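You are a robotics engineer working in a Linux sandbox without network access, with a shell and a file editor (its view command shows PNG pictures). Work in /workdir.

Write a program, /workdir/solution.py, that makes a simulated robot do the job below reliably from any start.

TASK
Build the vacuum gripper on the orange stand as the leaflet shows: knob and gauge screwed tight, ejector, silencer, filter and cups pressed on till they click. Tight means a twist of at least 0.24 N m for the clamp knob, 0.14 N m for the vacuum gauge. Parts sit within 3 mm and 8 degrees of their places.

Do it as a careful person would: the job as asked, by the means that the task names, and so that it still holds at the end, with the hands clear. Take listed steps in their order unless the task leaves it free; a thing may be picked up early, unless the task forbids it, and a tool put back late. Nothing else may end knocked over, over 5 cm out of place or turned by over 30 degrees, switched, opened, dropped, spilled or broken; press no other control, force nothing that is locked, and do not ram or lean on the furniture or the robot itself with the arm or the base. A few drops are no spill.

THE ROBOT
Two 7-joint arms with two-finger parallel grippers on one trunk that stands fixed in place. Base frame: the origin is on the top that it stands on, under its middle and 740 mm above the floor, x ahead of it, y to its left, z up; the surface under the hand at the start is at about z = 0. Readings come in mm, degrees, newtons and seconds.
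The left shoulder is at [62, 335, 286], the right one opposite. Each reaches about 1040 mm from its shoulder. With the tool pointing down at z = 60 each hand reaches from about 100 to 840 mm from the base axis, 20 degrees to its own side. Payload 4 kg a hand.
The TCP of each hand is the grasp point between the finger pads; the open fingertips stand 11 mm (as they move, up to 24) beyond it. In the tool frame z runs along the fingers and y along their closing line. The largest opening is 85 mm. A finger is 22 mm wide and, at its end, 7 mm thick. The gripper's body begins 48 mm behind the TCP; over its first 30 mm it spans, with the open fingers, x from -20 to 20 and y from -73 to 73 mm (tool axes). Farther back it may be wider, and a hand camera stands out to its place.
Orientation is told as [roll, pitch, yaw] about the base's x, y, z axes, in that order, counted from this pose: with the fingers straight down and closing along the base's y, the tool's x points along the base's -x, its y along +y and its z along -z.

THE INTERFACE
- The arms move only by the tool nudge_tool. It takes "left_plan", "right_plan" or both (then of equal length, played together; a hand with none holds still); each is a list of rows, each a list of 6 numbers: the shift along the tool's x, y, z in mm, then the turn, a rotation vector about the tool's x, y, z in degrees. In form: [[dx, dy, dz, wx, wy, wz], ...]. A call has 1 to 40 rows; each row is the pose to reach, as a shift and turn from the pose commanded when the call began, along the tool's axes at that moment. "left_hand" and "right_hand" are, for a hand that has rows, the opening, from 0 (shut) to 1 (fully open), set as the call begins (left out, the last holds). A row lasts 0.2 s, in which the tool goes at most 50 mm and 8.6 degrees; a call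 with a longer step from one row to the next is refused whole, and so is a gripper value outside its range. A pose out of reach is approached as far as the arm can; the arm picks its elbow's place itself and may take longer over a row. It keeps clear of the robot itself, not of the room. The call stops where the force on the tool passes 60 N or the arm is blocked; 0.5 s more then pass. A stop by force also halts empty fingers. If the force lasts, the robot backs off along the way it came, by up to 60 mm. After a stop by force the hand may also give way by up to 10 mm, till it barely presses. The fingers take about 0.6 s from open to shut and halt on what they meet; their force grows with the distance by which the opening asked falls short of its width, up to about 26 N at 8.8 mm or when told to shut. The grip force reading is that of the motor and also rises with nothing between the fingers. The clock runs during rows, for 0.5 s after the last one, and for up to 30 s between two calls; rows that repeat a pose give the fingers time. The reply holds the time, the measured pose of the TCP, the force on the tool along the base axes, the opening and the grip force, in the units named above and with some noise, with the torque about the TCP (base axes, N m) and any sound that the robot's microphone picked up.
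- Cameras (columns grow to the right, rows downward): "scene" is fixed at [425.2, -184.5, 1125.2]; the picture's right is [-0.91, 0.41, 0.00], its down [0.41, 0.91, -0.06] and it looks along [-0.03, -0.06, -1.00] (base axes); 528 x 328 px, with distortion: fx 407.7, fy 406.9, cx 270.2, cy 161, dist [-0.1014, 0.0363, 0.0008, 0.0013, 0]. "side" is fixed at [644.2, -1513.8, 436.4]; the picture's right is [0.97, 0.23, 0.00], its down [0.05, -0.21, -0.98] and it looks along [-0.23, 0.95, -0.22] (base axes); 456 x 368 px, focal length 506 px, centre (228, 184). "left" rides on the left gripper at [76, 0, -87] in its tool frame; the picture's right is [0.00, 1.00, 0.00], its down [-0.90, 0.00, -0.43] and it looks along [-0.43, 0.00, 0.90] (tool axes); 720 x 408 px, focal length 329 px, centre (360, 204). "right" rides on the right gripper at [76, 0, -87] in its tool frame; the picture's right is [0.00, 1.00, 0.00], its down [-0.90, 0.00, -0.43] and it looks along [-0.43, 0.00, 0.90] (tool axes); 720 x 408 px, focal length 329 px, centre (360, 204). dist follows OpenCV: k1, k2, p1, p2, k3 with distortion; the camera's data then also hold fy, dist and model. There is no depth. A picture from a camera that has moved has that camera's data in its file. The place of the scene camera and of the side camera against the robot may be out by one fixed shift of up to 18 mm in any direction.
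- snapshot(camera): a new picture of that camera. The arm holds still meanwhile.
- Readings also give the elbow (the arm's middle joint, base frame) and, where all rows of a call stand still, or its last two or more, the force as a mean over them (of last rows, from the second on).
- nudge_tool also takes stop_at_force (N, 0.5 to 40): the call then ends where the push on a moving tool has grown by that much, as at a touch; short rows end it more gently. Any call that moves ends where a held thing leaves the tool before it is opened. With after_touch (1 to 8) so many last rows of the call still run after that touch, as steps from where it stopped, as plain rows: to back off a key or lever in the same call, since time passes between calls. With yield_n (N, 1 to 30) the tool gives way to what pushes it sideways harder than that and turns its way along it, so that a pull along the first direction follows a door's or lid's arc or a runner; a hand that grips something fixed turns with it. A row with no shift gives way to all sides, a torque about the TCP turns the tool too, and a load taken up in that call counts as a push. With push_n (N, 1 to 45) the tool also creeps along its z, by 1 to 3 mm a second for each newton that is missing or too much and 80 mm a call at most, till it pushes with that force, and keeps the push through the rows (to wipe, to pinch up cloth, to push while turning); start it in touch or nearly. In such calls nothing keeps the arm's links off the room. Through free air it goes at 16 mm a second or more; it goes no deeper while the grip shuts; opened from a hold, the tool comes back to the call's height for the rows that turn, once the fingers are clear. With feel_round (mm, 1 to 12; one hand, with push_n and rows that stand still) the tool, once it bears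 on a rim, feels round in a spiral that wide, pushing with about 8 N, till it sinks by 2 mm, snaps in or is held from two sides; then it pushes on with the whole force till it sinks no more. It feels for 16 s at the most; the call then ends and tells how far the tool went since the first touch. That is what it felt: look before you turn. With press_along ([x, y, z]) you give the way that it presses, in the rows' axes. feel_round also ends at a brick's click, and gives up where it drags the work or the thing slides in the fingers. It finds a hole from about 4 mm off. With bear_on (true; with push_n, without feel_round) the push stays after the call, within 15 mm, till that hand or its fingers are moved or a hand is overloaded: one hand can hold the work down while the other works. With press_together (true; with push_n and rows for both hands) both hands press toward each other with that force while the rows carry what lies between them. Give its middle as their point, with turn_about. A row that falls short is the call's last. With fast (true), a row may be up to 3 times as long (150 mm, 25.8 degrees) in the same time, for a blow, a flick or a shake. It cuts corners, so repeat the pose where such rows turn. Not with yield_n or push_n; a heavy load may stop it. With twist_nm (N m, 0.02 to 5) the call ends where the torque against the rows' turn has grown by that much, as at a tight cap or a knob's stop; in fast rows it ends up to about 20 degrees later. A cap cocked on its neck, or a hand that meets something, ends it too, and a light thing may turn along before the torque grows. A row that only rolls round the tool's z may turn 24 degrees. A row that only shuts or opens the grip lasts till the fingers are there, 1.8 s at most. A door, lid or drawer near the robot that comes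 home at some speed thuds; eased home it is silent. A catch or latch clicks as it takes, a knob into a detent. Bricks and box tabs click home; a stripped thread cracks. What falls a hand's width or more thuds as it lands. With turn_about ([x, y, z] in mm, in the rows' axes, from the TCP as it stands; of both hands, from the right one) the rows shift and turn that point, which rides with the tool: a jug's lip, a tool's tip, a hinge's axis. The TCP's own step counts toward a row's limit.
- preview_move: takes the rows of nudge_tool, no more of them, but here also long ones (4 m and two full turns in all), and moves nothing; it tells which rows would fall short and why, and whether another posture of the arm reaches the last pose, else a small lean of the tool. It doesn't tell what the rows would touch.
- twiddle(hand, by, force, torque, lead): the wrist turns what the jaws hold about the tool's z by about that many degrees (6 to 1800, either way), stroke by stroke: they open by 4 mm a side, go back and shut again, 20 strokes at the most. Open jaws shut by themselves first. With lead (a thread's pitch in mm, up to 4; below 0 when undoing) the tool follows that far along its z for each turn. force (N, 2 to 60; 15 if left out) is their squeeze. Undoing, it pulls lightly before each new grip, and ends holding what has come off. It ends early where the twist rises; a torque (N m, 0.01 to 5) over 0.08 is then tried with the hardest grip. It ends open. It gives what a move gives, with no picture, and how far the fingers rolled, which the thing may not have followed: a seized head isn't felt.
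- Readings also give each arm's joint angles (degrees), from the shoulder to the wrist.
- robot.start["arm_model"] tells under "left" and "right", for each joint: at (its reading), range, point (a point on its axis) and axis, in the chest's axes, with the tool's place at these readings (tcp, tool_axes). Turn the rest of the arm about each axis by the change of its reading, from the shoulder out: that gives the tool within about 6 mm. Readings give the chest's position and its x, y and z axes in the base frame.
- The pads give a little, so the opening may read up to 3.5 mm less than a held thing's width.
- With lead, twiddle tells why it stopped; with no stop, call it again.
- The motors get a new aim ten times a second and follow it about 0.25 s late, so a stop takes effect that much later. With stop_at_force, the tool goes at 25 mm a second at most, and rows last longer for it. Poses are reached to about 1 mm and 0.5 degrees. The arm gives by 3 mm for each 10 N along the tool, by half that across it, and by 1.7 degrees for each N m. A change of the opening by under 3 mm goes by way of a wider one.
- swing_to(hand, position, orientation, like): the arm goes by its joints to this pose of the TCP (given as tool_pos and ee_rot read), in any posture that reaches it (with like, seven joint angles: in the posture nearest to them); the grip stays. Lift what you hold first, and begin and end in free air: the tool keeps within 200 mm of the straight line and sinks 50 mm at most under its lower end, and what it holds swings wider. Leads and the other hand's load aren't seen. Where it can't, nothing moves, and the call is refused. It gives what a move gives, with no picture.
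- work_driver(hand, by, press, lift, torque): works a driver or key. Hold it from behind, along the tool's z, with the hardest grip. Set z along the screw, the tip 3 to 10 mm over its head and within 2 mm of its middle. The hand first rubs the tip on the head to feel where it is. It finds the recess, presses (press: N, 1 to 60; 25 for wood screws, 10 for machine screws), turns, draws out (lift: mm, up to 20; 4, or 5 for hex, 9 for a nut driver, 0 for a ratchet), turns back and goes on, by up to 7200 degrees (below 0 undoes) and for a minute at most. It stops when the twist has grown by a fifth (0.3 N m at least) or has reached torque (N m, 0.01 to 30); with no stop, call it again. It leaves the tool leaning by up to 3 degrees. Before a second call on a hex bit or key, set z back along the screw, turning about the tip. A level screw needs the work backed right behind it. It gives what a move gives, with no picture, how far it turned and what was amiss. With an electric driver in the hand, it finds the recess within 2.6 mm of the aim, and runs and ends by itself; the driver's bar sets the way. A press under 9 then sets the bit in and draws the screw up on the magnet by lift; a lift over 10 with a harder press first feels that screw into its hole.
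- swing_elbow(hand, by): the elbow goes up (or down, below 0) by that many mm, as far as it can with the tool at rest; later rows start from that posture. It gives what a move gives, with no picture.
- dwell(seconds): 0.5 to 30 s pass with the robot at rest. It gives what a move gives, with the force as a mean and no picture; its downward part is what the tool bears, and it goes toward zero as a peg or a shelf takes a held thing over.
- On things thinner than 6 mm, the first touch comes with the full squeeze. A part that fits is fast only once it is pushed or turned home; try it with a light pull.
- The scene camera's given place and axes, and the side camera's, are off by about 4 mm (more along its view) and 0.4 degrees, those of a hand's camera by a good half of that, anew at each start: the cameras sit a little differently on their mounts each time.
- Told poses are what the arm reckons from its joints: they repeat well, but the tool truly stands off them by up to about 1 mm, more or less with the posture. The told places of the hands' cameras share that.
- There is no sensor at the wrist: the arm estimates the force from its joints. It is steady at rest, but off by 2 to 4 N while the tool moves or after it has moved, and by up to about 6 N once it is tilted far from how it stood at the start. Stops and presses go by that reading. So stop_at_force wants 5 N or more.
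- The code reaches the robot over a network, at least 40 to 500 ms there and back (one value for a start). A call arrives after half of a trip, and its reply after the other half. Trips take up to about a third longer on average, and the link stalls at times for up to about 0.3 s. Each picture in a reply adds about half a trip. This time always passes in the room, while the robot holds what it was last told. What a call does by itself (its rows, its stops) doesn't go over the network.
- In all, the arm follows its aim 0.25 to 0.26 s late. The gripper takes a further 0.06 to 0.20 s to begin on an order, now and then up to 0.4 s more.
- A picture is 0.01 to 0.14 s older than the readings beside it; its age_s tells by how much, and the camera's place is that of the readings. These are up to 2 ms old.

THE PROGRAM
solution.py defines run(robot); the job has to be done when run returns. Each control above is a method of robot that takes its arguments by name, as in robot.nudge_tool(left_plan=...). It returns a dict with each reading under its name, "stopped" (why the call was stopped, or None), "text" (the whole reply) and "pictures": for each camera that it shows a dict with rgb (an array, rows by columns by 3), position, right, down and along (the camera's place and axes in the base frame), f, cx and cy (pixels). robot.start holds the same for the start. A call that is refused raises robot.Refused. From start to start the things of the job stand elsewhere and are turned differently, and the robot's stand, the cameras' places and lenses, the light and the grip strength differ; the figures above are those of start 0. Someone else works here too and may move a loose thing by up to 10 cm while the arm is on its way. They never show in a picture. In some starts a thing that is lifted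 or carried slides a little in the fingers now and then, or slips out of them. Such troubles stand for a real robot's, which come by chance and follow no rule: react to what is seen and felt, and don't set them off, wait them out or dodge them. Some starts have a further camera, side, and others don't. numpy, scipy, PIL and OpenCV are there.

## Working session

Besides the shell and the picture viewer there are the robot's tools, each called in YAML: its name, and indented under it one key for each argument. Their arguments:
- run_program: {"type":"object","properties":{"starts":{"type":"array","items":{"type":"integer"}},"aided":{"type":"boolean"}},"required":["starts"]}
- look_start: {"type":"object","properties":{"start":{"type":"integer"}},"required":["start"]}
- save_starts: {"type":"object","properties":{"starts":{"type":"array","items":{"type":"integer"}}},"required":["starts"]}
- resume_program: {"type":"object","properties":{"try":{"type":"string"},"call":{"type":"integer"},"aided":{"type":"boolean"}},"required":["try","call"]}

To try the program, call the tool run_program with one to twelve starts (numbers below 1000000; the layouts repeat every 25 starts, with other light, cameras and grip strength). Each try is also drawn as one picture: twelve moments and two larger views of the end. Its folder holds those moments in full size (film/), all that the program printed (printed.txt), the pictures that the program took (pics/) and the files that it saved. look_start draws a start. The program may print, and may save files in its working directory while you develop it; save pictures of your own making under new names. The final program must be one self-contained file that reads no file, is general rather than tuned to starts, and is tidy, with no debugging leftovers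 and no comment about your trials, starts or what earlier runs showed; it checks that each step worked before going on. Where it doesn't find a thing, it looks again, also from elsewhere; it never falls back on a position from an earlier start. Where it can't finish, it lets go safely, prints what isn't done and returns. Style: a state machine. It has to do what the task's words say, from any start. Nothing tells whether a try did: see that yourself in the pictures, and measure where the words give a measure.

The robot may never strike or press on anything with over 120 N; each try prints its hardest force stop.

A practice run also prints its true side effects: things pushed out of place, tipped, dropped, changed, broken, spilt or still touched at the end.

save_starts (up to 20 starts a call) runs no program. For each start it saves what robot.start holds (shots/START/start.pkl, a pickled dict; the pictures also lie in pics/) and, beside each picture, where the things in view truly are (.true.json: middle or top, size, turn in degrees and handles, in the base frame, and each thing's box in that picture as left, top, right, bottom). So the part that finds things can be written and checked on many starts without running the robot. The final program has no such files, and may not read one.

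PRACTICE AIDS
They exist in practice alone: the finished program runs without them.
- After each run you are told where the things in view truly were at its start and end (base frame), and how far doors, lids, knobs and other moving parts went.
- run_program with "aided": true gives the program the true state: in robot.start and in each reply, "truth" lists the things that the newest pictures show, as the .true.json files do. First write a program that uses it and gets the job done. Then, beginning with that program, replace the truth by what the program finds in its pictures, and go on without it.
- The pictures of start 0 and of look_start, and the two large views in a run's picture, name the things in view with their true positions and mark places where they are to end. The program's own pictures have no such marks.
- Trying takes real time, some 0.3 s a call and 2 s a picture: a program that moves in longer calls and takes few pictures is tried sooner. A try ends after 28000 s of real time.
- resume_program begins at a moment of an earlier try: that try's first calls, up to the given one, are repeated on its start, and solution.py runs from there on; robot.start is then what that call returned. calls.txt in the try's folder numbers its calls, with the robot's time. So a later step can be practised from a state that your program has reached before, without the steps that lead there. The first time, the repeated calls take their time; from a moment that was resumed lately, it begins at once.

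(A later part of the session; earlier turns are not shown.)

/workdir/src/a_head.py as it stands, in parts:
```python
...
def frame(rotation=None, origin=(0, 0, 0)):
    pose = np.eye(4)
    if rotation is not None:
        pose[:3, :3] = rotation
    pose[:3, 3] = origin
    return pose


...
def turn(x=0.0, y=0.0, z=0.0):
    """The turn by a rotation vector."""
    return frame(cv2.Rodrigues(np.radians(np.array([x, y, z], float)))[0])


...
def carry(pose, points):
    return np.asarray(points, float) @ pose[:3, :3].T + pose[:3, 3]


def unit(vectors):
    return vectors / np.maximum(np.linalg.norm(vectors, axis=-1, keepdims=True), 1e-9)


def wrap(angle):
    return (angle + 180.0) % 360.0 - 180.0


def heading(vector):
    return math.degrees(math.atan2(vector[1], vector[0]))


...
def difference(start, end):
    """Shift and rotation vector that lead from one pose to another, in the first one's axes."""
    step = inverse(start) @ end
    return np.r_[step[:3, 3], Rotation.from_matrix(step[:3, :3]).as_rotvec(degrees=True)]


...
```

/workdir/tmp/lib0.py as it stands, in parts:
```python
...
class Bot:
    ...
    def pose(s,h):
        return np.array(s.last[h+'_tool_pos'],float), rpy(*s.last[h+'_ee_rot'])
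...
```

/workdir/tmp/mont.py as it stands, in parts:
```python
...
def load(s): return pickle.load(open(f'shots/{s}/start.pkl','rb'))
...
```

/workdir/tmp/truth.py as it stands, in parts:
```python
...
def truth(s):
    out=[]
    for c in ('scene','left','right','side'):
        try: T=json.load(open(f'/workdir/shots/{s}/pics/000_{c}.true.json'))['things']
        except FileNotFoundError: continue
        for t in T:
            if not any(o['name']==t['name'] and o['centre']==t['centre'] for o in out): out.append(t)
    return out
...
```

```bash
cd /workdir; cat src/c_kit.py src/d_hand.py; cat tmp/truth.py tmp/lib0.py tmp/core0.py
```

```text
# ---------------------------------------------------------------- the kit

STEMS = [(i * 89.0, j * 48.5) for i in (1, -1) for j in (1, -1)]
GAUGE_AT, EJECTOR_AT, FILTER_AT, PIN_AT = 58.5, -46.7, -89.0, -19.1

STAND = Shape([box(0, 8, 49.8, 49.8, ORANGE), drum(8, 28, 34, ORANGE, edges="b"), drum(28, 40, 31.4, SHINY),
               *pin(40, 81.3, 4, SHINY), *pin(40, 61, 3, SHINY, x=PIN_AT)])
SHAPES = {
    "adapter plate": Shape([box(0, 12, 27, 27, BLUE), hole(12, 4.3), hole(12, 3.4, y=PIN_AT)]),
    "gripper frame": Shape(
        [box(0, 10, 76.3, 26.2, WHITE, edges="t"), box(0, 10, 12.4, 61, WHITE, x=88.7, edges="t"),
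         box(0, 10, 12.4, 61, WHITE, x=-88.7, edges="t"), hole(10, 4.3), hole(10, 3.4, y=PIN_AT),
         *pin(10, 19, 5, BRASS, x=GAUGE_AT), *pin(10, 19.3, 5, BRASS, x=EJECTOR_AT),
         *pin(10, 19.3, 3, BRASS, x=FILTER_AT), *(s for x, y in STEMS for s in pin(10, 58, 4, SHINY, x, y))]),
    "washer": Shape([drum(0, 4, 11.9, WHITE), hole(4, 4.4), hole(0, 4.4)]),
    "clamp knob": Shape([drum(0, 5, 12, BLACK), drum(5, 16, 15.8, BLACK), hole(16, 4.6), hole(0, 4.6)]),
    "vacuum gauge": Shape([drum(0, 10.7, 9.6, BRASS), drum(10.7, 25.7, 16.4, SHINY),
                           drum(25.7, 27, 16.4, WHITE, 15, edges="t"), hole(0, 5.3)]),
    "ejector": Shape([drum(0, 25, 10.9, BRASS), *pin(25, 34, 3.2, BRASS), hole(0, 5.3)]),
    "silencer": Shape([drum(0, 22, 8, WHITE), drum(22, 24, 8, WHITE, 6, edges="t"), hole(0, 3.6)]),
    "air filter": Shape([drum(0, 10.3, 10.4, BLACK), drum(10.3, 28.7, 10.4, GREEN, edges="ts"),
                         drum(28.7, 32, 10.4, GREEN, 7.5, edges="t")]),
    "stem sleeve": Shape([drum(0, 36, 8.9, BLACK), hole(36, 4.6), hole(0, 4.6)]),
    "suction cup": Shape([drum(0, 11, 8.9, BRASS, edges="bs"), drum(11, 15.8, 9, RED, 13.9, edges="t"),
                          drum(15.8, 19.5, 13.9, RED, 9, edges=""), drum(19.5, 27, 9, RED, 16.1, edges="t"),
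                          hole(0, 4.4)]),
}


# ---------------------------------------------------------------- the hand, in tool axes

FULL_OPENING = 85.0
LENS = shift(75.7, 0, -87.6) @ turn(y=-25.48) @ turn(z=90)


def tip_length(opening):
    """How far the fingertips stand beyond the TCP; the fingers swing on links."""
    return math.sqrt(66.6 ** 2 - (opening / 2 + 0.5) ** 2) - 40.0 - 0.026 * (FULL_OPENING - opening)


def finger_shape(opening):
    """The fingers and their links, with the edges of the pads that show in a picture."""
    tip, gap = tip_length(opening), opening / 2
    solids, lines = [], []
    for side in (1, -1):
        solids += [box(tip - 38, tip, 11.5, 3.6, BLACK, y=side * (gap + 3.5), edges=""),
                   box(tip - 42, tip - 9, 9, 4, BLACK, y=side * (gap + 10), edges=""),
                   box(tip - 62, tip - 36, 16, 16, BLACK, y=side * (gap + 17), edges="")]
        for start, end, count in (((5, 0.33, 0), (-6, 0.33, 0), 8),
                                  ((-11.1, 0.33, -6), (-11.1, 0.33, -35), 16),
                                  ((10.3, 1.5, -2.3), (10.3, 6, -2.3), 8),
                                  ((11.1, 6.9, -6), (11.1, 6.9, -35), 10),
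                                  ((11.1, 1.76, -6), (11.1, 1.76, -35), 10),
                                  ((11.1, 3, -37.5), (11.1, 6.3, -37.5), 5)):
            lines.append(line(*[(x, side * (gap + y), tip + z) for x, y, z in (start, end)], count))
    return Shape(solids + [box(-90, tip - 55, 24, 72, BLACK, edges="")], lines)


import json,glob
def truth(s):
    out=[]
    for c in ('scene','left','right','side'):
        try: T=json.load(open(f'/workdir/shots/{s}/pics/000_{c}.true.json'))['things']
        except FileNotFoundError: continue
        for t in T:
            if not any(o['name']==t['name'] and o['centre']==t['centre'] for o in out): out.append(t)
    return out
if __name__=='__main__':
    for s in range(25):
        T=truth(s)
        print(s,len(T),[ (t['name'],t['centre'],t['tilt'],t['foot_top_z']) for t in T if t['tilt']!=0 or t['foot_top_z'][0]!=0 and t['name']!='washer'])
    keys=set()
    for s in range(25):
        for t in truth(s): keys|=set(t); keys.add(t['name'])
    print(keys)
import numpy as np, cv2, pickle, math
from scipy.spatial.transform import Rotation as Rot
R0=np.diag([-1.,1,-1])
def rpy(r,p,y): return Rot.from_euler('xyz',[r,p,y],degrees=True).as_matrix()@R0
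class Bot:
    def __init__(s,robot):
        s.r=robot; s.last=robot.start; s.n=0
    def pose(s,h):
        return np.array(s.last[h+'_tool_pos'],float), rpy(*s.last[h+'_ee_rot'])
    def call(s,name,**k):
        s.last=getattr(s.r,name)(**k); return s.last
    def rows(s,h,p,R,step=45,astep=8):
        p0,R0_=s.pose(h)
        d=R0_.T@(np.array(p,float)-p0); w=Rot.from_matrix(R0_.T@R).as_rotvec(degrees=True)
        n=max(1,int(math.ceil(max(np.linalg.norm(d)/step,np.linalg.norm(w)/astep))))
        return [list(map(float,np.r_[d,w]*(i+1)/n)) for i in range(n)]
    def go(s,h,p,R,step=45,astep=8,hand=None,**k):
        rows=s.rows(h,p,R,step,astep)[:40]
        if hand is not None: k[h+'_hand']=hand
        r=s.call('nudge_tool',**{h+'_plan':rows},**k)
        q,Q=s.pose(h)
        print('go',h,np.round(p,1),'->',q,r[h+'_ee_rot'],r['stopped'],r[h+'_joint angles'],r[h+'_force'],list(r.get('pictures',{})))
        return r
    def snap(s,c,name=None):
        r=s.r.snapshot(camera=c)
        pic=r['pictures'][c]
        if name: pickle.dump(pic,open(name+'.pkl','wb'))
        return pic
CAM=np.array([76,0,-87.])
def look_pose(target,dist,tilt,yaw):
    # camera looks at target; tilt from vertical, heading yaw
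    R=rpy(0,-(tilt-25.5),yaw)
    al=R@np.array([-0.43,0,0.903])
    c=np.array(target,float)-al*dist
    return c-R@CAM,R
import numpy as np, cv2, pickle, math
from scipy.spatial.transform import Rotation as Rot
from scipy.optimize import least_squares
R0=np.diag([-1.,1,-1])
def rv(v): return Rot.from_rotvec(np.asarray(v,float),degrees=True).as_matrix()
def rz(a): return rv([0,0,a])
class View:
    def __init__(s,rgb,pos,R,f=329.,cx=360.,cy=204.):
        s.rgb=rgb; s.pos=np.array(pos,float); s.R=R; s.f=f; s.c=np.array([cx,cy])
        s.img=cv2.GaussianBlur(rgb.astype(np.float32),(0,0),0.6)
    def project(s,X):
        d=(X-s.pos)@s.R
        q=d[...,:2]/d[...,2:]
        return s.c+s.f*q*(1+getattr(s,'k1',0)*np.minimum((q*q).sum(-1,keepdims=True),2))
    def ray(s,uv):
        uv=np.asarray(uv,float)
        return np.concatenate([(uv-s.c)/s.f,np.ones(uv.shape[:-1]+(1,))],-1)@s.R.T
    def onz(s,uv,z):
        d=s.ray(uv); return s.pos+d*((z-s.pos[2])/d[...,2:])
def cyl(z0,z1,r0,r1=None,x=0,y=0,e='btS'): return ('cyl',x,y,z0,z1,r0,r0 if r1 is None else r1,e)
def box(z0,z1,hx,hy,x=0,y=0,e='btS'): return ('box',x,y,z0,z1,hx,hy,e)
def hole(z,r,x=0,y=0): return ('hole',x,y,z,z,r,r,'t')
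def edges(prims,eye,n=40):
    P=[];T=[];I=[]
    a=np.linspace(0,2*np.pi,n,endpoint=False); c,s=np.cos(a),np.sin(a); t=np.linspace(.08,.92,n//4)[:,None]
    for k,(kind,x,y,z0,z1,r0,r1,e) in enumerate(prims):
        p=[];tt=[]
        if kind=='box':
            cs=np.array([[x+r0,y+r1],[x-r0,y+r1],[x-r0,y-r1],[x+r0,y-r1]])
            for i in range(4):
                A,B=cs[i],cs[(i+1)%4]
                for f,(u,v) in (('b',(np.r_[A,z0],np.r_[B,z0])),('t',(np.r_[A,z1],np.r_[B,z1])),('S',(np.r_[A,z0],np.r_[A,z1]))):
                    if f in e: p.append(u+t*(v-u)); tt.append(np.tile((v-u)/np.linalg.norm(v-u),(len(t),1)))
        else:
            for f,z,r in (('b',z0,r0),('t',z1,r1)):
                if f in e: p.append(np.c_[x+r*c,y+r*s,np.full(n,z)]); tt.append(np.c_[-s,c,0*c])
            if 'S' in e:
                d=np.array([eye[0]-x,eye[1]-y]); D=np.linalg.norm(d); re=r0+(r1-r0)*(eye[2]-z0)/(z1-z0)
                ok=abs(re)<D
                for sg in (1,-1):
                    an=math.atan2(d[1],d[0])+sg*math.acos(np.clip(re/D,-1,1))
                    u=np.array([x+r0*math.cos(an),y+r0*math.sin(an),z0]); v=np.array([x+r1*math.cos(an),y+r1*math.sin(an),z1])
                    p.append(u+t*(v-u) if ok else np.tile([x,y,(z0+z1)/2],(len(t),1))); tt.append(np.tile((v-u)/np.linalg.norm(v-u),(len(t),1)))
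        P+=p;T+=tt;I+=[np.full(len(q),k) for q in p]
    return np.vstack(P),np.vstack(T),np.concatenate(I)
def blocked(prims,P,eye,sh=0.08):
    d=eye-P; d/=np.linalg.norm(d,axis=1)[:,None]; out=np.zeros(len(P),bool); d=np.where(np.abs(d)<1e-9,1e-9,d)
    for kind,x,y,z0,z1,r0,r1,e in prims:
        if kind=='hole': continue
        o=P-[x,y,0]
        ta,tb=(z0+sh-o[:,2])/d[:,2],(z1-sh-o[:,2])/d[:,2]; lo=np.maximum(np.minimum(ta,tb),0); hi=np.maximum(ta,tb)
        if kind=='box':
            for i,h in ((0,r0-sh),(1,r1-sh)):
                ta,tb=(-h-o[:,i])/d[:,i],(h-o[:,i])/d[:,i]; lo=np.maximum(lo,np.minimum(ta,tb)); hi=np.minimum(hi,np.maximum(ta,tb))
            out|=lo<hi
        else:
            k=(r1-r0)/(z1-z0); r=r0-sh+k*(o[:,2]-z0); rd=k*d[:,2]
            A=d[:,0]**2+d[:,1]**2-rd**2; B=o[:,0]*d[:,0]+o[:,1]*d[:,1]-r*rd; C=o[:,0]**2+o[:,1]**2-r*r
            f=lambda t:A*t*t+2*B*t+C
            out|=(lo<hi)&(np.minimum(np.minimum(f(lo),f(hi)),f(np.clip(-B/A,lo,hi)))<0)
    return out
def measure(v,uv,nr,reach):
    s=np.arange(-reach-1,reach+1.01,0.5); tg=nr[:,::-1]*[1,-1]
    prof=0
    for o in (-1,0,1):
        m=(uv[:,None]+nr[:,None]*s[None,:,None]+tg[:,None]*o).astype(np.float32)
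        prof=prof+cv2.remap(v.img,m[...,0],m[...,1],cv2.INTER_CUBIC,borderMode=cv2.BORDER_REPLICATE)/3
    g=np.linalg.norm(prof[:,2:]-prof[:,:-2],axis=2); s=s[1:-1]
    pk=(g[:,1:-1]>=g[:,2:])&(g[:,1:-1]>g[:,:-2])
    sc=np.where(pk,np.sqrt(g[:,1:-1])*np.exp(-.5*(s[1:-1]/reach)**2),0)
    i=sc.argmax(1)+1; k=np.arange(len(uv)); a,b,c=g[k,i-1],g[k,i],g[k,i+1]
    off=s[i]+0.25*(a-c)/np.minimum(a-2*b+c,-1e-6)
    return off,np.where(sc.max(1)>0,b,0)
def fit(x0,sig,scene,reaches=(6,4,3,2,2,1.5),draw=None,mask=True):
    """scene(x)-> list of (view, prims, R, p)"""
    x=np.array(x0,float); x0=x.copy(); sig=np.array(sig,float)
    def pts(x):
        o=[]
        for v,pr,R,p in scene(x):
            eye=R.T@(v.pos-p); P,T,I=edges(pr,eye); o.append((v,pr,eye,P,v.project(P@R.T+p),v.project((P+.1*T)@R.T+p),((P@R.T+p-v.pos)@v.R)[:,2]))
        return o
    for reach in reaches:
        O=[]
        for v,pr,eye,P,uv,uv2,z in pts(x):
            t=uv2-uv; nr=t[:,::-1]*[1,-1]/np.maximum(np.linalg.norm(t,axis=1),1e-9)[:,None]
            ok=~blocked(pr,P,eye)&(uv>4).all(1)&(uv<[715,403]).all(1)&(z>20)
            if mask: ok&=~((uv[:,1]>252)&(np.abs(uv[:,0]-360)>112))
            if ok.sum()==0: O.append((ok,uv[ok],nr[ok],np.zeros(0))); continue
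            off,g=measure(v,uv[ok],nr[ok],reach)
            O.append((ok,uv[ok]+nr[ok]*off[:,None],nr[ok],np.clip((g-3)/15,0,1)))
        def res(x): return np.concatenate([((q[4][ok]-m)*nr).sum(1) for q,(ok,m,nr,w) in zip(pts(x),O)])
        w0=np.concatenate([o[3] for o in O]); r=res(x)
        J=np.stack([(res(x+np.eye(len(x))[i]*1e-2)-r)/1e-2 for i in range(len(x))],1)
        dx=np.zeros(len(x))
        for it in range(8):
            e=r+J@dx; w=w0/(1+(e/(reach/4))**2)/0.5**2
            H=J.T@(w[:,None]*J)+np.diag(1/sig**2); dx=-np.linalg.solve(H,J.T@(w*r)+(x-x0)/sig**2)
        x+=dx
    e=r+J@dx
    if draw is not None:
        for (v,pr,eye,P,uv,uv2,z),(ok,m,nr,w) in zip(pts(x),O):
            if ok.sum()<10: continue
            lo=np.maximum(uv[ok].min(0).astype(int)-6,0); hi=uv[ok].max(0).astype(int)+7
            im=v.rgb[lo[1]:hi[1],lo[0]:hi[0]]; k=draw[0]/max(im.shape[:2])
            im=cv2.resize(im,None,fx=k,fy=k,interpolation=cv2.INTER_CUBIC); 
            for a in (uv[ok]-lo+.5)*k-.5: cv2.circle(im,tuple(np.round(a).astype(int)),1,(0,255,255),-1)
            t=np.zeros((draw[0]+2,draw[0]+2,3),np.uint8); t[:im.shape[0],:im.shape[1]]=im; draw.append(t)
    return x,np.sqrt(np.diag(np.linalg.inv(H))),np.median(np.abs(e[w0>.5]))
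def tiles(T,n,name='tmp/show.png'):
    T=list(T)
    while len(T)%n: T.append(T[0]*0)
    cv2.imwrite(name,np.vstack([np.hstack(T[i:i+n]) for i in range(0,len(T),n)])[...,::-1])
_V={}
def mkview(pic,Rt,he,shift=(0,0,0)):
    Rc=np.array([pic['right'],pic['down'],pic['along']]).T
    if id(pic) not in _V: _V[id(pic)]=View(pic['rgb'],pic['position'],Rc)
    import copy; v=copy.copy(_V[id(pic)]); v.pos=pic['position']+Rt@np.asarray(he[:3])+shift; v.R=Rc@rv(he[3:6])
    if len(he)>6: v.f=329+he[6]
    if len(he)>7: v.k1=he[7]/100
    if len(he)>8: v.c=np.array([360+he[8],204+he[9]])
    return v
```

View /workdir/start0/pics/000_scene.png

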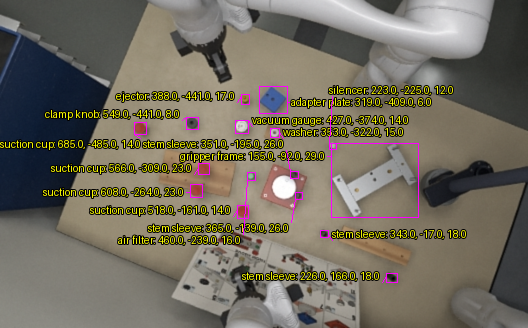

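View /workdir/start0/pics/000_left.png

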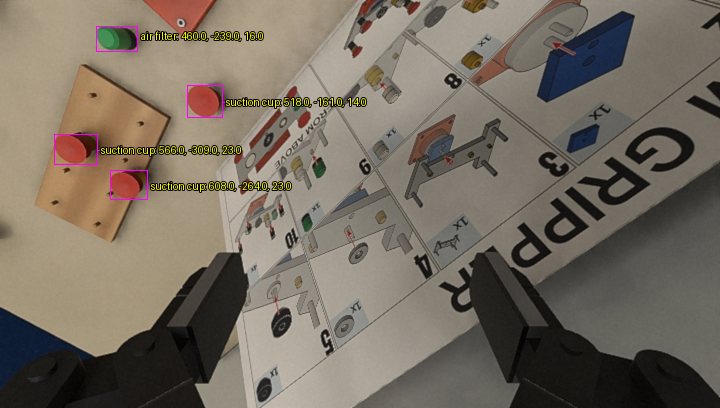

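```bash
cd /workdir; sed -i 's|return math.sqrt(66.6 \*\* 2.*|return math.sqrt(56.21 ** 2 - (opening / 2 - 5.87) ** 2) - 31.93|' src/d_hand.py; python3 -c "
import sys; sys.path.insert(0,'tmp')
from truth import truth
import pickle
for s in (7,22):
    for t in truth(s): print(s,t)
st=pickle.load(open('shots/7/start.pkl','rb'))
print(st.keys()); print(st['arm_model']); print(st['text'])
"; cat shots/7/pics/000_scene.true.json | head -c 1500
```

```text
7 {'name': 'adapter plate', 'centre': [213.0, -107.0, 6.0], 'size': [54.0, 54.0, 12.0], 'yaw': -67.0, 'tilt': 0, 'foot_top_z': [0.0, 12.0], 'box': [281, 167, 307, 193]}
7 {'name': 'gripper frame', 'centre': [236.0, 77.0, 29.0], 'size': [202.0, 122.0, 58.0], 'yaw': 116.0, 'tilt': 0, 'foot_top_z': [0.0, 58.0], 'box': [183, 135, 269, 205]}
7 {'name': 'washer', 'centre': [251.0, -199.0, 15.0], 'size': [24.0, 24.0, 4.0], 'yaw': -95.0, 'tilt': 0, 'foot_top_z': [13.0, 17.0], 'box': [324, 163, 333, 171]}
7 {'name': 'stem sleeve', 'centre': [374.0, 267.0, 18.0], 'size': [18.0, 18.0, 36.0], 'yaw': 32.0, 'tilt': 0, 'foot_top_z': [0.0, 36.0], 'box': [156, 113, 166, 122]}
7 {'name': 'stem sleeve', 'centre': [282.0, -94.0, 18.0], 'size': [18.0, 18.0, 36.0], 'yaw': -138.0, 'tilt': 0, 'foot_top_z': [0.0, 36.0], 'box': [287, 150, 294, 159]}
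7 {'name': 'stem sleeve', 'centre': [436.0, -18.0, 8.0], 'size': [18.0, 18.0, 36.0], 'yaw': 88.0, 'tilt': 90, 'foot_top_z': [-3.0, 20.0], 'box': [261, 93, 268, 108]}
7 {'name': 'stem sleeve', 'centre': [345.0, -88.0, 18.0], 'size': [18.0, 18.0, 36.0], 'yaw': 172.0, 'tilt': 0, 'foot_top_z': [0.0, 36.0], 'box': [285, 127, 292, 137]}
7 {'name': 'clamp knob', 'centre': [289.0, -479.0, 8.0], 'size': [32.0, 32.0, 16.0], 'yaw': -132.0, 'tilt': 0, 'foot_top_z': [0.0, 16.0], 'box': [423, 152, 435, 164]}
7 {'name': 'vacuum gauge', 'centre': [529.0, -483.0, 14.0], 'size': [33.0, 33.0, 27.0], 'yaw': -11.0, 'tilt': 0, 'foot_top_z': [0.0, 27.0], 'box': [421, 69, 435, 82]}
7 {'name': 'ejector', 'centre': [273.0, -295.0, 17.0], 'size': [22.0, 22.0, 34.0], 'yaw': 169.0, 'tilt': 0, 'foot_top_z': [0.0, 34.0], 'box': [358, 156, 368, 165]}
7 {'name': 'silencer', 'centre': [389.0, -293.0, 12.0], 'size': [16.0, 16.0, 24.0], 'yaw': 52.0, 'tilt': 0, 'foot_top_z': [0.0, 24.0], 'box': [359, 116, 366, 124]}
7 {'name': 'air filter', 'centre': [393.0, -354.0, 25.0], 'size': [21.0, 21.0, 32.0], 'yaw': -92.0, 'tilt': 0, 'foot_top_z': [9.0, 41.0], 'box': [380, 113, 390, 123]}
7 {'name': 'suction cup', 'centre': [452.0, -144.0, 14.0], 'size': [32.0, 32.0, 27.0], 'yaw': 92.0, 'tilt': 0, 'foot_top_z': [0.0, 27.0], 'box': [304, 89, 315, 101]}
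7 {'name': 'suction cup', 'centre': [447.0, -208.0, 14.0], 'size': [32.0, 32.0, 27.0], 'yaw': -10.0, 'tilt': 0, 'foot_top_z': [0.0, 27.0], 'box': [327, 92, 339, 104]}
7 {'name': 'suction cup', 'centre': [254.0, -560.0, 14.0], 'size': [32.0, 32.0, 27.0], 'yaw': 180.0, 'tilt': 0, 'foot_top_z': [0.0, 27.0]}
7 {'name': 'suction cup', 'centre': [408.0, -432.0, 23.0], 'size': [32.0, 32.0, 27.0], 'yaw': -122.0, 'tilt': 0, 'foot_top_z': [9.0, 36.0], 'box': [407, 108, 420, 119]}
22 {'name': 'adapter plate', 'centre': [246.0, -85.0, 6.0], 'size': [54.0, 54.0, 12.0], 'yaw': -85.0, 'tilt': 0, 'foot_top_z': [0.0, 12.0], 'box': [243, 159, 268, 184]}
22 {'name': 'gripper frame', 'centre': [223.0, 242.0, 29.0], 'size': [202.0, 122.0, 58.0], 'yaw': 83.0, 'tilt': 0, 'foot_top_z': [0.0, 58.0], 'box': [104, 99, 189, 171]}
22 {'name': 'washer', 'centre': [245.0, -189.0, 15.0], 'size': [24.0, 24.0, 4.0], 'yaw': -65.0, 'tilt': 0, 'foot_top_z': [13.0, 17.0], 'box': [287, 180, 296, 189]}
22 {'name': 'stem sleeve', 'centre': [428.0, -22.0, 18.0], 'size': [18.0, 18.0, 36.0], 'yaw': -42.0, 'tilt': 0, 'foot_top_z': [0.0, 36.0], 'box': [257, 99, 264, 111]}
22 {'name': 'stem sleeve', 'centre': [446.0, -122.0, 18.0], 'size': [18.0, 18.0, 36.0], 'yaw': 20.0, 'tilt': 0, 'foot_top_z': [0.0, 36.0], 'box': [292, 106, 299, 118]}
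22 {'name': 'stem sleeve', 'centre': [354.0, -185.0, 18.0], 'size': [18.0, 18.0, 36.0], 'yaw': -96.0, 'tilt': 0, 'foot_top_z': [0.0, 36.0], 'box': [301, 144, 309, 153]}
22 {'name': 'stem sleeve', 'centre': [388.0, 5.0, 18.0], 'size': [18.0, 18.0, 36.0], 'yaw': -30.0, 'tilt': 0, 'foot_top_z': [0.0, 36.0], 'box': [242, 108, 249, 119]}
22 {'name': 'clamp knob', 'centre': [321.0, -542.0, 8.0], 'size': [32.0, 32.0, 16.0], 'yaw': 109.0, 'tilt': 0, 'foot_top_z': [0.0, 16.0], 'box': [418, 202, 430, 214]}
22 {'name': 'vacuum gauge', 'centre': [490.0, -419.0, 14.0], 'size': [33.0, 33.0, 27.0], 'yaw': -99.0, 'tilt': 0, 'foot_top_z': [0.0, 27.0], 'box': [393, 130, 407, 143]}
22 {'name': 'ejector', 'centre': [461.0, -204.0, 17.0], 'size': [22.0, 22.0, 34.0], 'yaw': 46.0, 'tilt': 0, 'foot_top_z': [0.0, 34.0], 'box': [320, 113, 329, 124]}
22 {'name': 'silencer', 'centre': [447.0, 23.0, 12.0], 'size': [16.0, 16.0, 24.0], 'yaw': -44.0, 'tilt': 0, 'foot_top_z': [0.0, 24.0], 'box': [246, 91, 252, 99]}
22 {'name': 'air filter', 'centre': [307.0, -206.0, 16.0], 'size': [21.0, 21.0, 32.0], 'yaw': 133.0, 'tilt': 0, 'foot_top_z': [0.0, 32.0], 'box': [302, 162, 310, 171]}
22 {'name': 'suction cup', 'centre': [170.0, -59.0, 14.0], 'size': [32.0, 32.0, 27.0], 'yaw': 172.0, 'tilt': 0, 'foot_top_z': [0.0, 27.0], 'box': [229, 185, 241, 197]}
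22 {'name': 'suction cup', 'centre': [288.0, -260.0, 14.0], 'size': [32.0, 32.0, 27.0], 'yaw': -95.0, 'tilt': 0, 'foot_top_z': [0.0, 27.0], 'box': [316, 173, 329, 185]}
22 {'name': 'suction cup', 'centre': [247.0, -365.0, 14.0], 'size': [32.0, 32.0, 27.0], 'yaw': 84.0, 'tilt': 0, 'foot_top_z': [0.0, 27.0], 'box': [348, 202, 361, 214]}
22 {'name': 'suction cup', 'centre': [537.0, -284.0, 14.0], 'size': [32.0, 32.0, 27.0], 'yaw': 64.0, 'tilt': 0, 'foot_top_z': [0.0, 27.0], 'box': [354, 104, 361, 110]}
dict_keys(['stopped', 'text', 'clock', 'left_tool_pos', 'left_ee_rot', 'left_force', 'left_wrist_torque', 'left_width', 'left_grip_force', 'left_joint angles', 'left_elbow', 'right_tool_pos', 'right_ee_rot', 'right_force', 'right_wrist_torque', 'right_width', 'right_grip_force', 'right_joint angles', 'right_elbow', 'chest position', 'chest axes', 'pictures', 'arm_model'])
{'left': {'at': [43.39, 32.99, 2.65, 47.47, -1.44, 99.51, 138.56], 'range': [[-175.0, 175.0], [-126.0, 126.0], [-175.0, 175.0], [2.0, 145.0], [-175.0, 175.0], [-117.0, 117.0], [-175.0, 175.0]], 'point': [[60.0, 330.0, -128.3], [63.7, 333.9, 0.0], [151.3, 259.8, 176.5], [230.4, 176.4, 352.8], [380.3, 35.6, 387.2], [458.6, -33.6, 404.8], [458.6, -33.8, 237.4]], 'axis': [[0.0, 0.0, -1.0], [0.687, 0.7267, 0.0], [0.3957, -0.3741, 0.8387], [0.658, 0.7526, 0.0252], [0.7396, -0.6523, 0.1661], [0.6614, 0.75, 0.0003], [0.0009, -0.0004, -1.0]], 'slides': [False, False, False, False, False, False, False], 'tcp': [458.7, -33.9, 95.3], 'tool_axes': [[-1.0, -0.0007, -0.0009], [-0.0007, 1.0, -0.0004], [0.0009, -0.0004, -1.0]]}, 'right': {'at': [28.67, 19.96, 58.71, 92.38, -17.37, 77.46, -147.69], 'range': [[-175.0, 175.0], [-126.0, 126.0], [-175.0, 175.0], [2.0, 145.0], [-175.0, 175.0], [-117.0, 117.0], [-175.0, 175.0]], 'point':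 [[60.0, -330.0, -128.3], [62.6, -334.7, 0.0], [128.6, -305.9, 197.8], [194.5, -266.0, 393.7], [369.4, -369.4, 346.7], [457.0, -424.6, 323.8], [457.2, -424.5, 156.4]], 'axis': [[0.0, 0.0, 1.0], [-0.4798, 0.8774, 0.0], [-0.2995, -0.1638, -0.9399], [0.4555, 0.8411, -0.2917], [-0.8252, 0.5218, 0.2162], [0.5344, 0.8452, -0.0001], [-0.0007, 0.0006, 1.0]], 'slides': [False, False, False, False, False, False, False], 'tcp': [457.3, -424.6, 14.3], 'tool_axes': [[-1.0, 0.0, -0.0007], [0.0, 1.0, -0.0006], [0.0007, -0.0006, -1.0]]}}
clock: 0.0
left_tool_pos: [458.7, -33.9, 381.2]
left_ee_rot: [0.0, -0.1, 0.0]
left_force: [0.0, 0.0, 0.0]
left_wrist_torque: [0.0, 0.0, 0.0]
left_width: 85.3
left_grip_force: 0.0
left_joint angles: [43.4, 33.0, 2.6, 47.5, -1.4, 99.5, 138.6]
left_elbow: [230.1, 175.9, 639.0]
right_tool_pos: [457.4, -424.6, 300.2]
right_ee_rot: [0.0, 0.0, 0.0]
right_force: [0.0, 0.0, 0.0]
right_wrist_torque: [0.0, 0.0, 0.0]
right_width: 85.3
right_grip_force: 0.1
right_joint angles: [28.7, 20.0, 58.7, 92.4, -17.4, 77.5, -147.7]
right_elbow: [194.9, -265.9, 679.1]
chest position: [0.1, 0.0, 285.9]
chest axes: [[1.0, 0.0, 0.0], [0.0, 1.0, 0.0], [0.0, 0.0, 1.0]]
{"time_s": 0.0, "things": [{"name": "adapter plate", "centre": [213.0, -107.0, 6.0], "size": [54.0, 54.0, 12.0], "yaw": -67.0, "tilt": 0, "foot_top_z": [0.0, 12.0], "box": [281, 167, 307, 193]}, {"name": "gripper frame", "centre": [236.0, 77.0, 29.0], "size": [202.0, 122.0, 58.0], "yaw": 116.0, "tilt": 0, "foot_top_z": [0.0, 58.0], "box": [183, 135, 269, 205]}, {"name": "washer", "centre": [251.0, -199.0, 15.0], "size": [24.0, 24.0, 4.0], "yaw": -95.0, "tilt": 0, "foot_top_z": [13.0, 17.0], "box": [324, 163, 333, 171]}, {"name": "stem sleeve", "centre": [374.0, 267.0, 18.0], "size": [18.0, 18.0, 36.0], "yaw": 32.0, "tilt":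 0, "foot_top_z": [0.0, 36.0], "box": [156, 113, 166, 122]}, {"name": "stem sleeve", "centre": [282.0, -94.0, 18.0], "size": [18.0, 18.0, 36.0], "yaw": -138.0, "tilt": 0, "foot_top_z": [0.0, 36.0], "box": [287, 150, 294, 159]}, {"name": "stem sleeve", "centre": [436.0, -18.0, 8.0], "size": [18.0, 18.0, 36.0], "yaw": 88.0, "tilt": 90, "foot_top_z": [-3.0, 20.0], "box": [261, 93, 268, 108]}, {"name": "stem sleeve", "centre": [345.0, -88.0, 18.0], "size": [18.0, 18.0, 36.0], "yaw": 172.0, "tilt": 0, "foot_top_z": [0.0, 36.0], "box": [285, 127, 292, 137]}, {"name": "clamp knob", "centre": [289.0, -479.0, 8.0], "size": [32.0, 32.0, 16.0], "yaw": -132.0, "tilt": 0, "foot_top_z": [0.0, 16.0], "box": [423, 152, 435, 164]}, {"name": "vacuum gauge", "centre": [529.0, -483.0, 14.0], "size": [33.0, 33.0, 27.0], "yaw": -11.0, "tilt": 0, "foot_top_z": [0.0, 27.0], "box": 
```

```bash
cd /workdir; cat > src/e_chain.py <<'EOF'
# ---------------------------------------------------------------- kinematics


class Chain:
    """The joints of one arm. Its postures keep the elbow above the line from shoulder to wrist."""

    def __init__(self, model, chest):
        self.limits = np.array(model["range"], float)
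        self.points = carry(chest, model["point"])
        self.axes = unit(np.array(model["axis"], float) @ chest[:3, :3].T)
        self.tool = chest @ frame(np.array(model["tool_axes"], float).T, model["tcp"])
        self.points, self.axes, self.tool = self.forward(-np.array(model["at"], float))
        self.signs = np.sign(self.axes.sum(1))
        self.shoulder = np.r_[self.points[0, :2], self.points[1, 2]]
        self.sideways = self.points[5, 1] - self.shoulder[1]
        self.upper, self.fore, self.hand = np.diff([*self.points[[1, 3, 5], 2], self.tool[2, 3]])

    def forward(self, joints):
        """The joints' places and axes, and the pose of the tool."""
        moved, points, axes = np.eye(4), [], []
        for point, axis, angle in zip(self.points, self.axes, joints):
            points.append(carry(moved, point))
            axes.append(moved[:3, :3] @ axis)
            rotation = turn(*axis * angle)[:3, :3]
            moved = moved @ frame(rotation, point - rotation @ point)
        return np.array(points), np.array(axes), moved @ self.tool

    def solve(self, pose):
        """Joint angles for a pose of the tool, or None where it is out of reach."""
        x, y, height = carry(pose, (0, 0, -self.hand)) - self.shoulder
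        out = math.sqrt(max(x * x + y * y - self.sideways ** 2, 0))
        cosine = (out ** 2 + height ** 2 - self.upper ** 2 - self.fore ** 2) / (2 * self.upper * self.fore)
        if abs(cosine) >= 1:
            return None
        bend = math.acos(cosine)
        bearing = math.degrees(math.atan2(y, x) - math.atan2(self.sideways, out))
        lift = math.atan2(out, height) - math.atan2(self.fore * math.sin(bend), self.upper + self.fore * cosine)
        lift, bend = math.degrees(lift), math.degrees(bend)
        rest = (turn(z=bearing) @ turn(y=lift + bend))[:3, :3].T @ pose[:3, :3] @ self.tool[:3, :3].T
        twist = (heading(rest[:, 2]) + 90) % 180 - 90
        rest = turn(z=-twist)[:3, :3] @ rest
        nod, roll = heading((rest[2, 2], rest[0, 2])), heading((rest[1, 1], rest[1, 0]))
        return self.signs * wrap(np.array([bearing, lift, 0, bend, twist, nod, roll]))

    def slack(self, joints):
        """How far the tightest joint is from its limit."""
        if joints is None:
            return -math.inf
        return float(np.minimum(joints - self.limits[:, 0], self.limits[:, 1] - joints).min())


EOF
cat > tmp/t_chain.py <<'EOF'
import pickle,sys
src=''.join(open(f'/workdir/src/{n}').read() for n in ('a_head.py','e_chain.py'))
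exec(src)
st=pickle.load(open('shots/8/start.pkl','rb'))
chest=frame(np.array(st['chest axes']).T,st['chest position'])
log=pickle.load(open('runs/006_start8/log.pkl','rb'))
for h in ('left','right'):
    c=Chain(st['arm_model'][h],chest)
    print(h,c.signs,c.shoulder,c.sideways,c.upper,c.fore,c.hand,'\n',c.tool.round(2),c.points.round(1))
    for e in log:
        if e['hand']==h:
            T=c.forward(e['q'])[2]; P=frame(e['R'],e['p']); q=c.solve(P)
            print(difference(T,P).round(1),np.round(e['q']),q.round(),difference(c.forward(q)[2],P).round(1))
sys.path.insert(0,'tmp')
from truth import truth
for t in truth(8): print(t['name'],t['centre'],t['yaw'],t['tilt'])
EOF
python3 tmp/t_chain.py | cut -c1-200
```

```text
left [-1.  1.  1.  1.  1.  1.  1.] [ 60.1 330.  285.9] -1.1746072909683676 420.780688973108 314.3282815290572 309.5000065340672 
 [[-1.00000e+00 -0.00000e+00 -0.00000e+00  5.99700e+01]
 [ 0.00000e+00 -1.00000e+00  0.00000e+00  3.28530e+02]
 [-0.00000e+00  0.00000e+00  1.00000e+00  1.33051e+03]
 [ 0.00000e+00  0.00000e+00  0.00000e+00  1.00000e+00]] [[  60.1  330.   157.6]
 [  60.1  335.3  285.9]
 [  60.1  341.7  496.4]
 [  60.   335.4  706.7]
 [  60.   329.   915.2]
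 [  60.1  328.8 1021. ]
 [  60.   328.6 1188.4]]
[ 0.4  0.3  0.4 -0.1  0.  -0. ] [172. -44.  81. 133.  49.  66. 105.] [ 57.   7.   0. 131.   0.  42. 167.] [-0.   0.1 -0.   0.   0.  -0. ]
[ 0.3  0.1  0.2 -0.1  0.1 -0. ] [175. -53.  74. 133.  53.  76. 142.] [  57.    7.    0.  131.    0.   42. -148.] [ 0.2  0.1 -0.   0.   0.  -0. ]
[ 0.   0.3  0.  -0.1  0.   0. ] [175. -54.  74. 133.  53.  77. 176.] [  57.    7.    0.  131.   -0.   42. -112.] [ 0.3 -0.  -0.   0.   0.  -0. ]
[-0.5  0.3 -0.1 -0.   0.   0. ] [175. -56.  72. 133.  54.  78. 176.] [  57.    7.    0.  132.   -1.   42. -111.] [ 0.3 -0.  -0.   0.   0.  -0. ]
[-0.2 -0.6  0.2  0.1 -0.   0. ] [176. -56.  72. 133.  54.  79. 175.] [  56.    6.    0.  132.   -1.   42. -110.] [ 0.3 -0.  -0.   0.   0.  -0. ]
[-0.4 -0.1  0.4  0.1  0.   0.1] [175. -57.  71. 134.  54.  79. 176.] [  56.    6.    0.  132.   -1.   41. -108.] [ 0.3 -0.  -0.   0.   0.  -0. ]
[-0.3 -0.2  0.1  0.1 -0.  -0. ] [175. -64.  66. 134.  56.  84. 176.] [ 52.   6.   0. 133.  -4.  40. -99.] [ 0.3 -0.1  0.   0.   0.  -0. ]
[ 0.1  0.1 -0.1 -0.1  0.  -0. ] [175. -64.  66. 135.  55.  84. 175.] [ 52.   6.   0. 133.  -4.  40. -99.] [ 0.3 -0.1  0.   0.   0.  -0. ]
[-0.3 -0.1  0.1  0.  -0.1 -0.1] [175. -65.  65. 135.  56.  86. 175.] [ 52.   6.   0. 133.  -5.  40. -98.] [ 0.3 -0.1  0.   0.   0.  -0. ]
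[-0.1  0.2  0.3 -0.   0.1 -0.1] [176. -65.  65. 134.  56.  86. 175.] [ 52.   6.   0. 133.  -5.  40. -98.] [ 0.3 -0.1  0.   0.   0.  -0. ]
[ 0.1 -0.2  0.  -0.1 -0.  -0. ] [176. -55.  78. 129.  56.  74. 175.] [  55.   11.    0.  128.   -4.   40. -112.] [ 0.3 -0.   0.   0.   0.  -0. ]
[ 0.1 -0.2  0.1  0.   0.1 -0. ] [175. -47.  87. 127.  53.  64. 176.] [  55.   13.    0.  126.   -4.   40. -120.] [ 0.3  0.   0.   0.   0.  -0. ]
right [ 1.  1. -1.  1. -1.  1. -1.] [  60.1 -330.   285.9] 1.2121526114316339 420.8225544911912 314.4407135594695 309.50036026438806 
 [[-1.00000e+00  0.00000e+00 -0.00000e+00  5.99900e+01]
 [-0.00000e+00 -1.00000e+00  0.00000e+00 -3.28720e+02]
 [-0.00000e+00  0.00000e+00  1.00000e+00  1.33066e+03]
 [ 0.00000e+00  0.00000e+00  0.00000e+00  1.00000e+00]] [[  60.1 -330.   157.6]
 [  60.1 -335.3  285.9]
 [  60.1 -341.8  496.3]
 [  60.  -335.4  706.7]
 [  60.1 -329.   915.2]
 [  60.  -328.8 1021.2]
 [  60.  -328.7 1188.7]]
[ 0.3 -0.3  0.5  0.1  0.1 -0.1] [ -90.  -42.  -94.  126.  -50.   62. -156.] [ 36.  15.  -0. 128.   0.  37. 144.] [-0.2 -0.1  0.   0.   0.  -0. ]
[ 0.  -0.   0.3 -0.1  0.   0. ] [ -94.  -33. -105.  126.  -42.   53. -120.] [  36.   15.   -0.  128.   -1.   37. -170.] [-0.1 -0.2  0.   0.   0.  -0. ]
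[-0.3  0.1  0.2 -0.  -0.  -0. ] [ -99.  -27. -116.  127.  -34.   46.  -84.] [  36.   15.   -0.  128.   -0.   36. -126.] [ 0.  -0.2  0.   0.   0.  -0. ]
[-0.1  0.   0.3 -0.1  0.  -0. ] [-108.  -22. -129.  127.  -26.   42.  -48.] [ 36.  16.  -0. 128.   0.  37. -81.] [ 0.1 -0.1  0.  -0.   0.  -0. ]
[ 0.6 -0.3 -0.1 -0.   0.1 -0. ] [-115.  -19. -139.  127.  -19.   40.  -11.] [ 36.  16.  -0. 128.   0.  37. -37.] [ 0.2 -0.   0.  -0.   0.  -0. ]
[ 0.  -0.1  0.1  0.  -0.  -0. ] [-126.  -17. -152.  127.  -14.   38.   29.] [ 36.  15.  -0. 128.  -1.  37.  10.] [ 0.1  0.1  0.  -0.  -0.  -0. ]
[ 0.1 -0.   0.3 -0.1  0.  -0.1] [-124.  -17. -150.  127.  -14.   38.   73.] [ 36.  15.  -0. 128.   0.  36.  53.] [-0.1  0.1  0.   0.  -0.  -0. ]
[ 0.1 -0.8  0.2  0.   0.  -0.1] [-121.  -52. -141.   86.  -17.   86.   28.] [40. 46. -0. 86.  3. 82.  4.] [ 0.1  0.1  0.  -0.  -0.   0. ]
[-0.2 -0.4  0.6  0.  -0.   0. ] [-140.  -55. -137.   86.  -33.   95.   12.] [ 19.  48.  -0.  87. -12.  83. -14.] [ 0.1  0.   0.1 -0.   0.   0. ]
[ 0.2 -0.2 -0.1  0.   0.   0. ] [-151.  -50. -128.  108.  -49.   89.    5.] [ -2.  39.  -0. 109. -29.  65. -23.] [ 0.1  0.   0.1 -0.   0.  -0. ]
[ 0.2 -0.   0.4  0.1 -0.   0. ] [-162.  -50. -123.  108.  -43.   81.   16.] [-15.  37.  -0. 109. -17.  61. -19.] [ 0.1  0.   0.1 -0.   0.  -0. ]
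[-0.5  0.3  0.2  0.  -0.   0. ] [-148.  -51. -130.  100.  -30.   78.   30.] [  4.  41.  -0. 101.  -3.  68.  -3.] [ 0.1  0.1  0.  -0.   0.  -0. ]
[ 0.5 -0.2 -0.1  0.1  0.1  0. ] [-133.  -35. -124.  132.  -32.   53.   35.] [ 10.  25.  -0. 133.  -4.  41.  -6.] [ 0.1  0.1  0.  -0.   0.  -0. ]
[0.2 0.  0.2 0.  0.  0. ] [-121.  -47. -136.  112.  -29.   73.   23.] [ 33.  39.  -0. 113.  -9.  62.  -7.] [ 0.1  0.   0.  -0.   0.  -0. ]
[-0.  -0.3  0.1  0.  -0.   0. ] [-113.  -41. -132.  117.  -46.   72.   -0.] [ 38.  33.  -0. 118. -27.  54. -27.] [ 0.1  0.   0.1 -0.   0.  -0. ]
[-0.1 -0.1  0.1  0.1 -0.   0.1] [-159.  -31. -125.  119.  -35.   47.   55.] [-15.  22.  -0. 120.   0.  38.  15.] [ 0.   0.1  0.  -0.  -0.  -0. ]
[ 0.1  0.3 -0.1 -0.1  0.1  0. ] [-158.  -31. -125.  118.  -35.   48.   55.] [-15.  22.  -0. 120.   1.  38.  15.] [ 0.   0.1  0.  -0.  -0.  -0. ]
[ 0.3 -0.3  0.1  0.   0.  -0. ] [-159.  -31. -125.  119.  -35.   48.   55.] [-15.  22.  -0. 120.  -1.  38.  16.] [ 0.   0.1  0.  -0.  -0.  -0. ]
[ 0.  -0.2 -0.   0.   0.1  0. ] [-159.  -31. -125.  118.  -35.   48.   55.] [-15.  22.  -0. 120.  -0.  39.  15.] [ 0.   0.1  0.  -0.  -0.  -0. ]
[-0.4 -0.4  0.3  0.  -0.1 -0.1] [-158.  -31. -124.  118.  -35.   48.   54.] [-15.  22.  -0. 120.   1.  38.  14.] [ 0.1  0.1  0.  -0.  -0.  -0. ]
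[ 0.2 -0.2 -0.   0.   0.  -0.1] [-159.  -31. -125.  119.  -35.   47.   55.] [-15.  22.  -0. 120.   0.  38.  15.] [ 0.   0.1  0.  -0.  -0.  -0. ]
[ 0.   0.6  0.2 -0.1  0.   0. ] [-159.  -31. -125.  119.  -35.   48.   55.] [-15.  22.  -0. 120.  -1.  38.  16.] [ 0.   0.1  0.  -0.  -0.  -0. ]
[-0.4  0.1  0.3 -0.  -0.1 -0.1] [-158.  -31. -124.  119.  -35.   48.   55.] [-15.  22.  -0. 120.   0.  38.  15.] [ 0.   0.1  0.  -0.  -0.  -0. ]
adapter plate [200.0, -378.0, 6.0] -121.0 0
gripper frame [166.0, 146.0, 29.0] 40.0 0
stem sleeve [210.0, -99.0, 18.0] 132.0 0
stem sleeve [575.0, 216.0, 18.0] 134.0 0
stem sleeve [339.0, 322.0, 18.0] 23.0 0
stem sleeve [270.0, -183.0, 26.0] 171.0 0
clamp knob [178.0, -172.0, 8.0] -2.0 0
vacuum gauge [311.0, -253.0, 14.0] -176.0 0
ejector [124.0, -33.0, 17.0] 128.0 0
silencer [412.0, -95.0, 12.0] 179.0 0
air filter [397.0, -267.0, 16.0] -66.0 0
suction cup [97.0, -241.0, 14.0] -49.0 0
suction cup [456.0, -562.0, 14.0] 71.0 0
suction cup [322.0, -318.0, 23.0] -147.0 0
suction cup [202.0, -456.0, 14.0] 129.0 0
leaflet [548.0, -87.0, 133.0] -90.0 0
```

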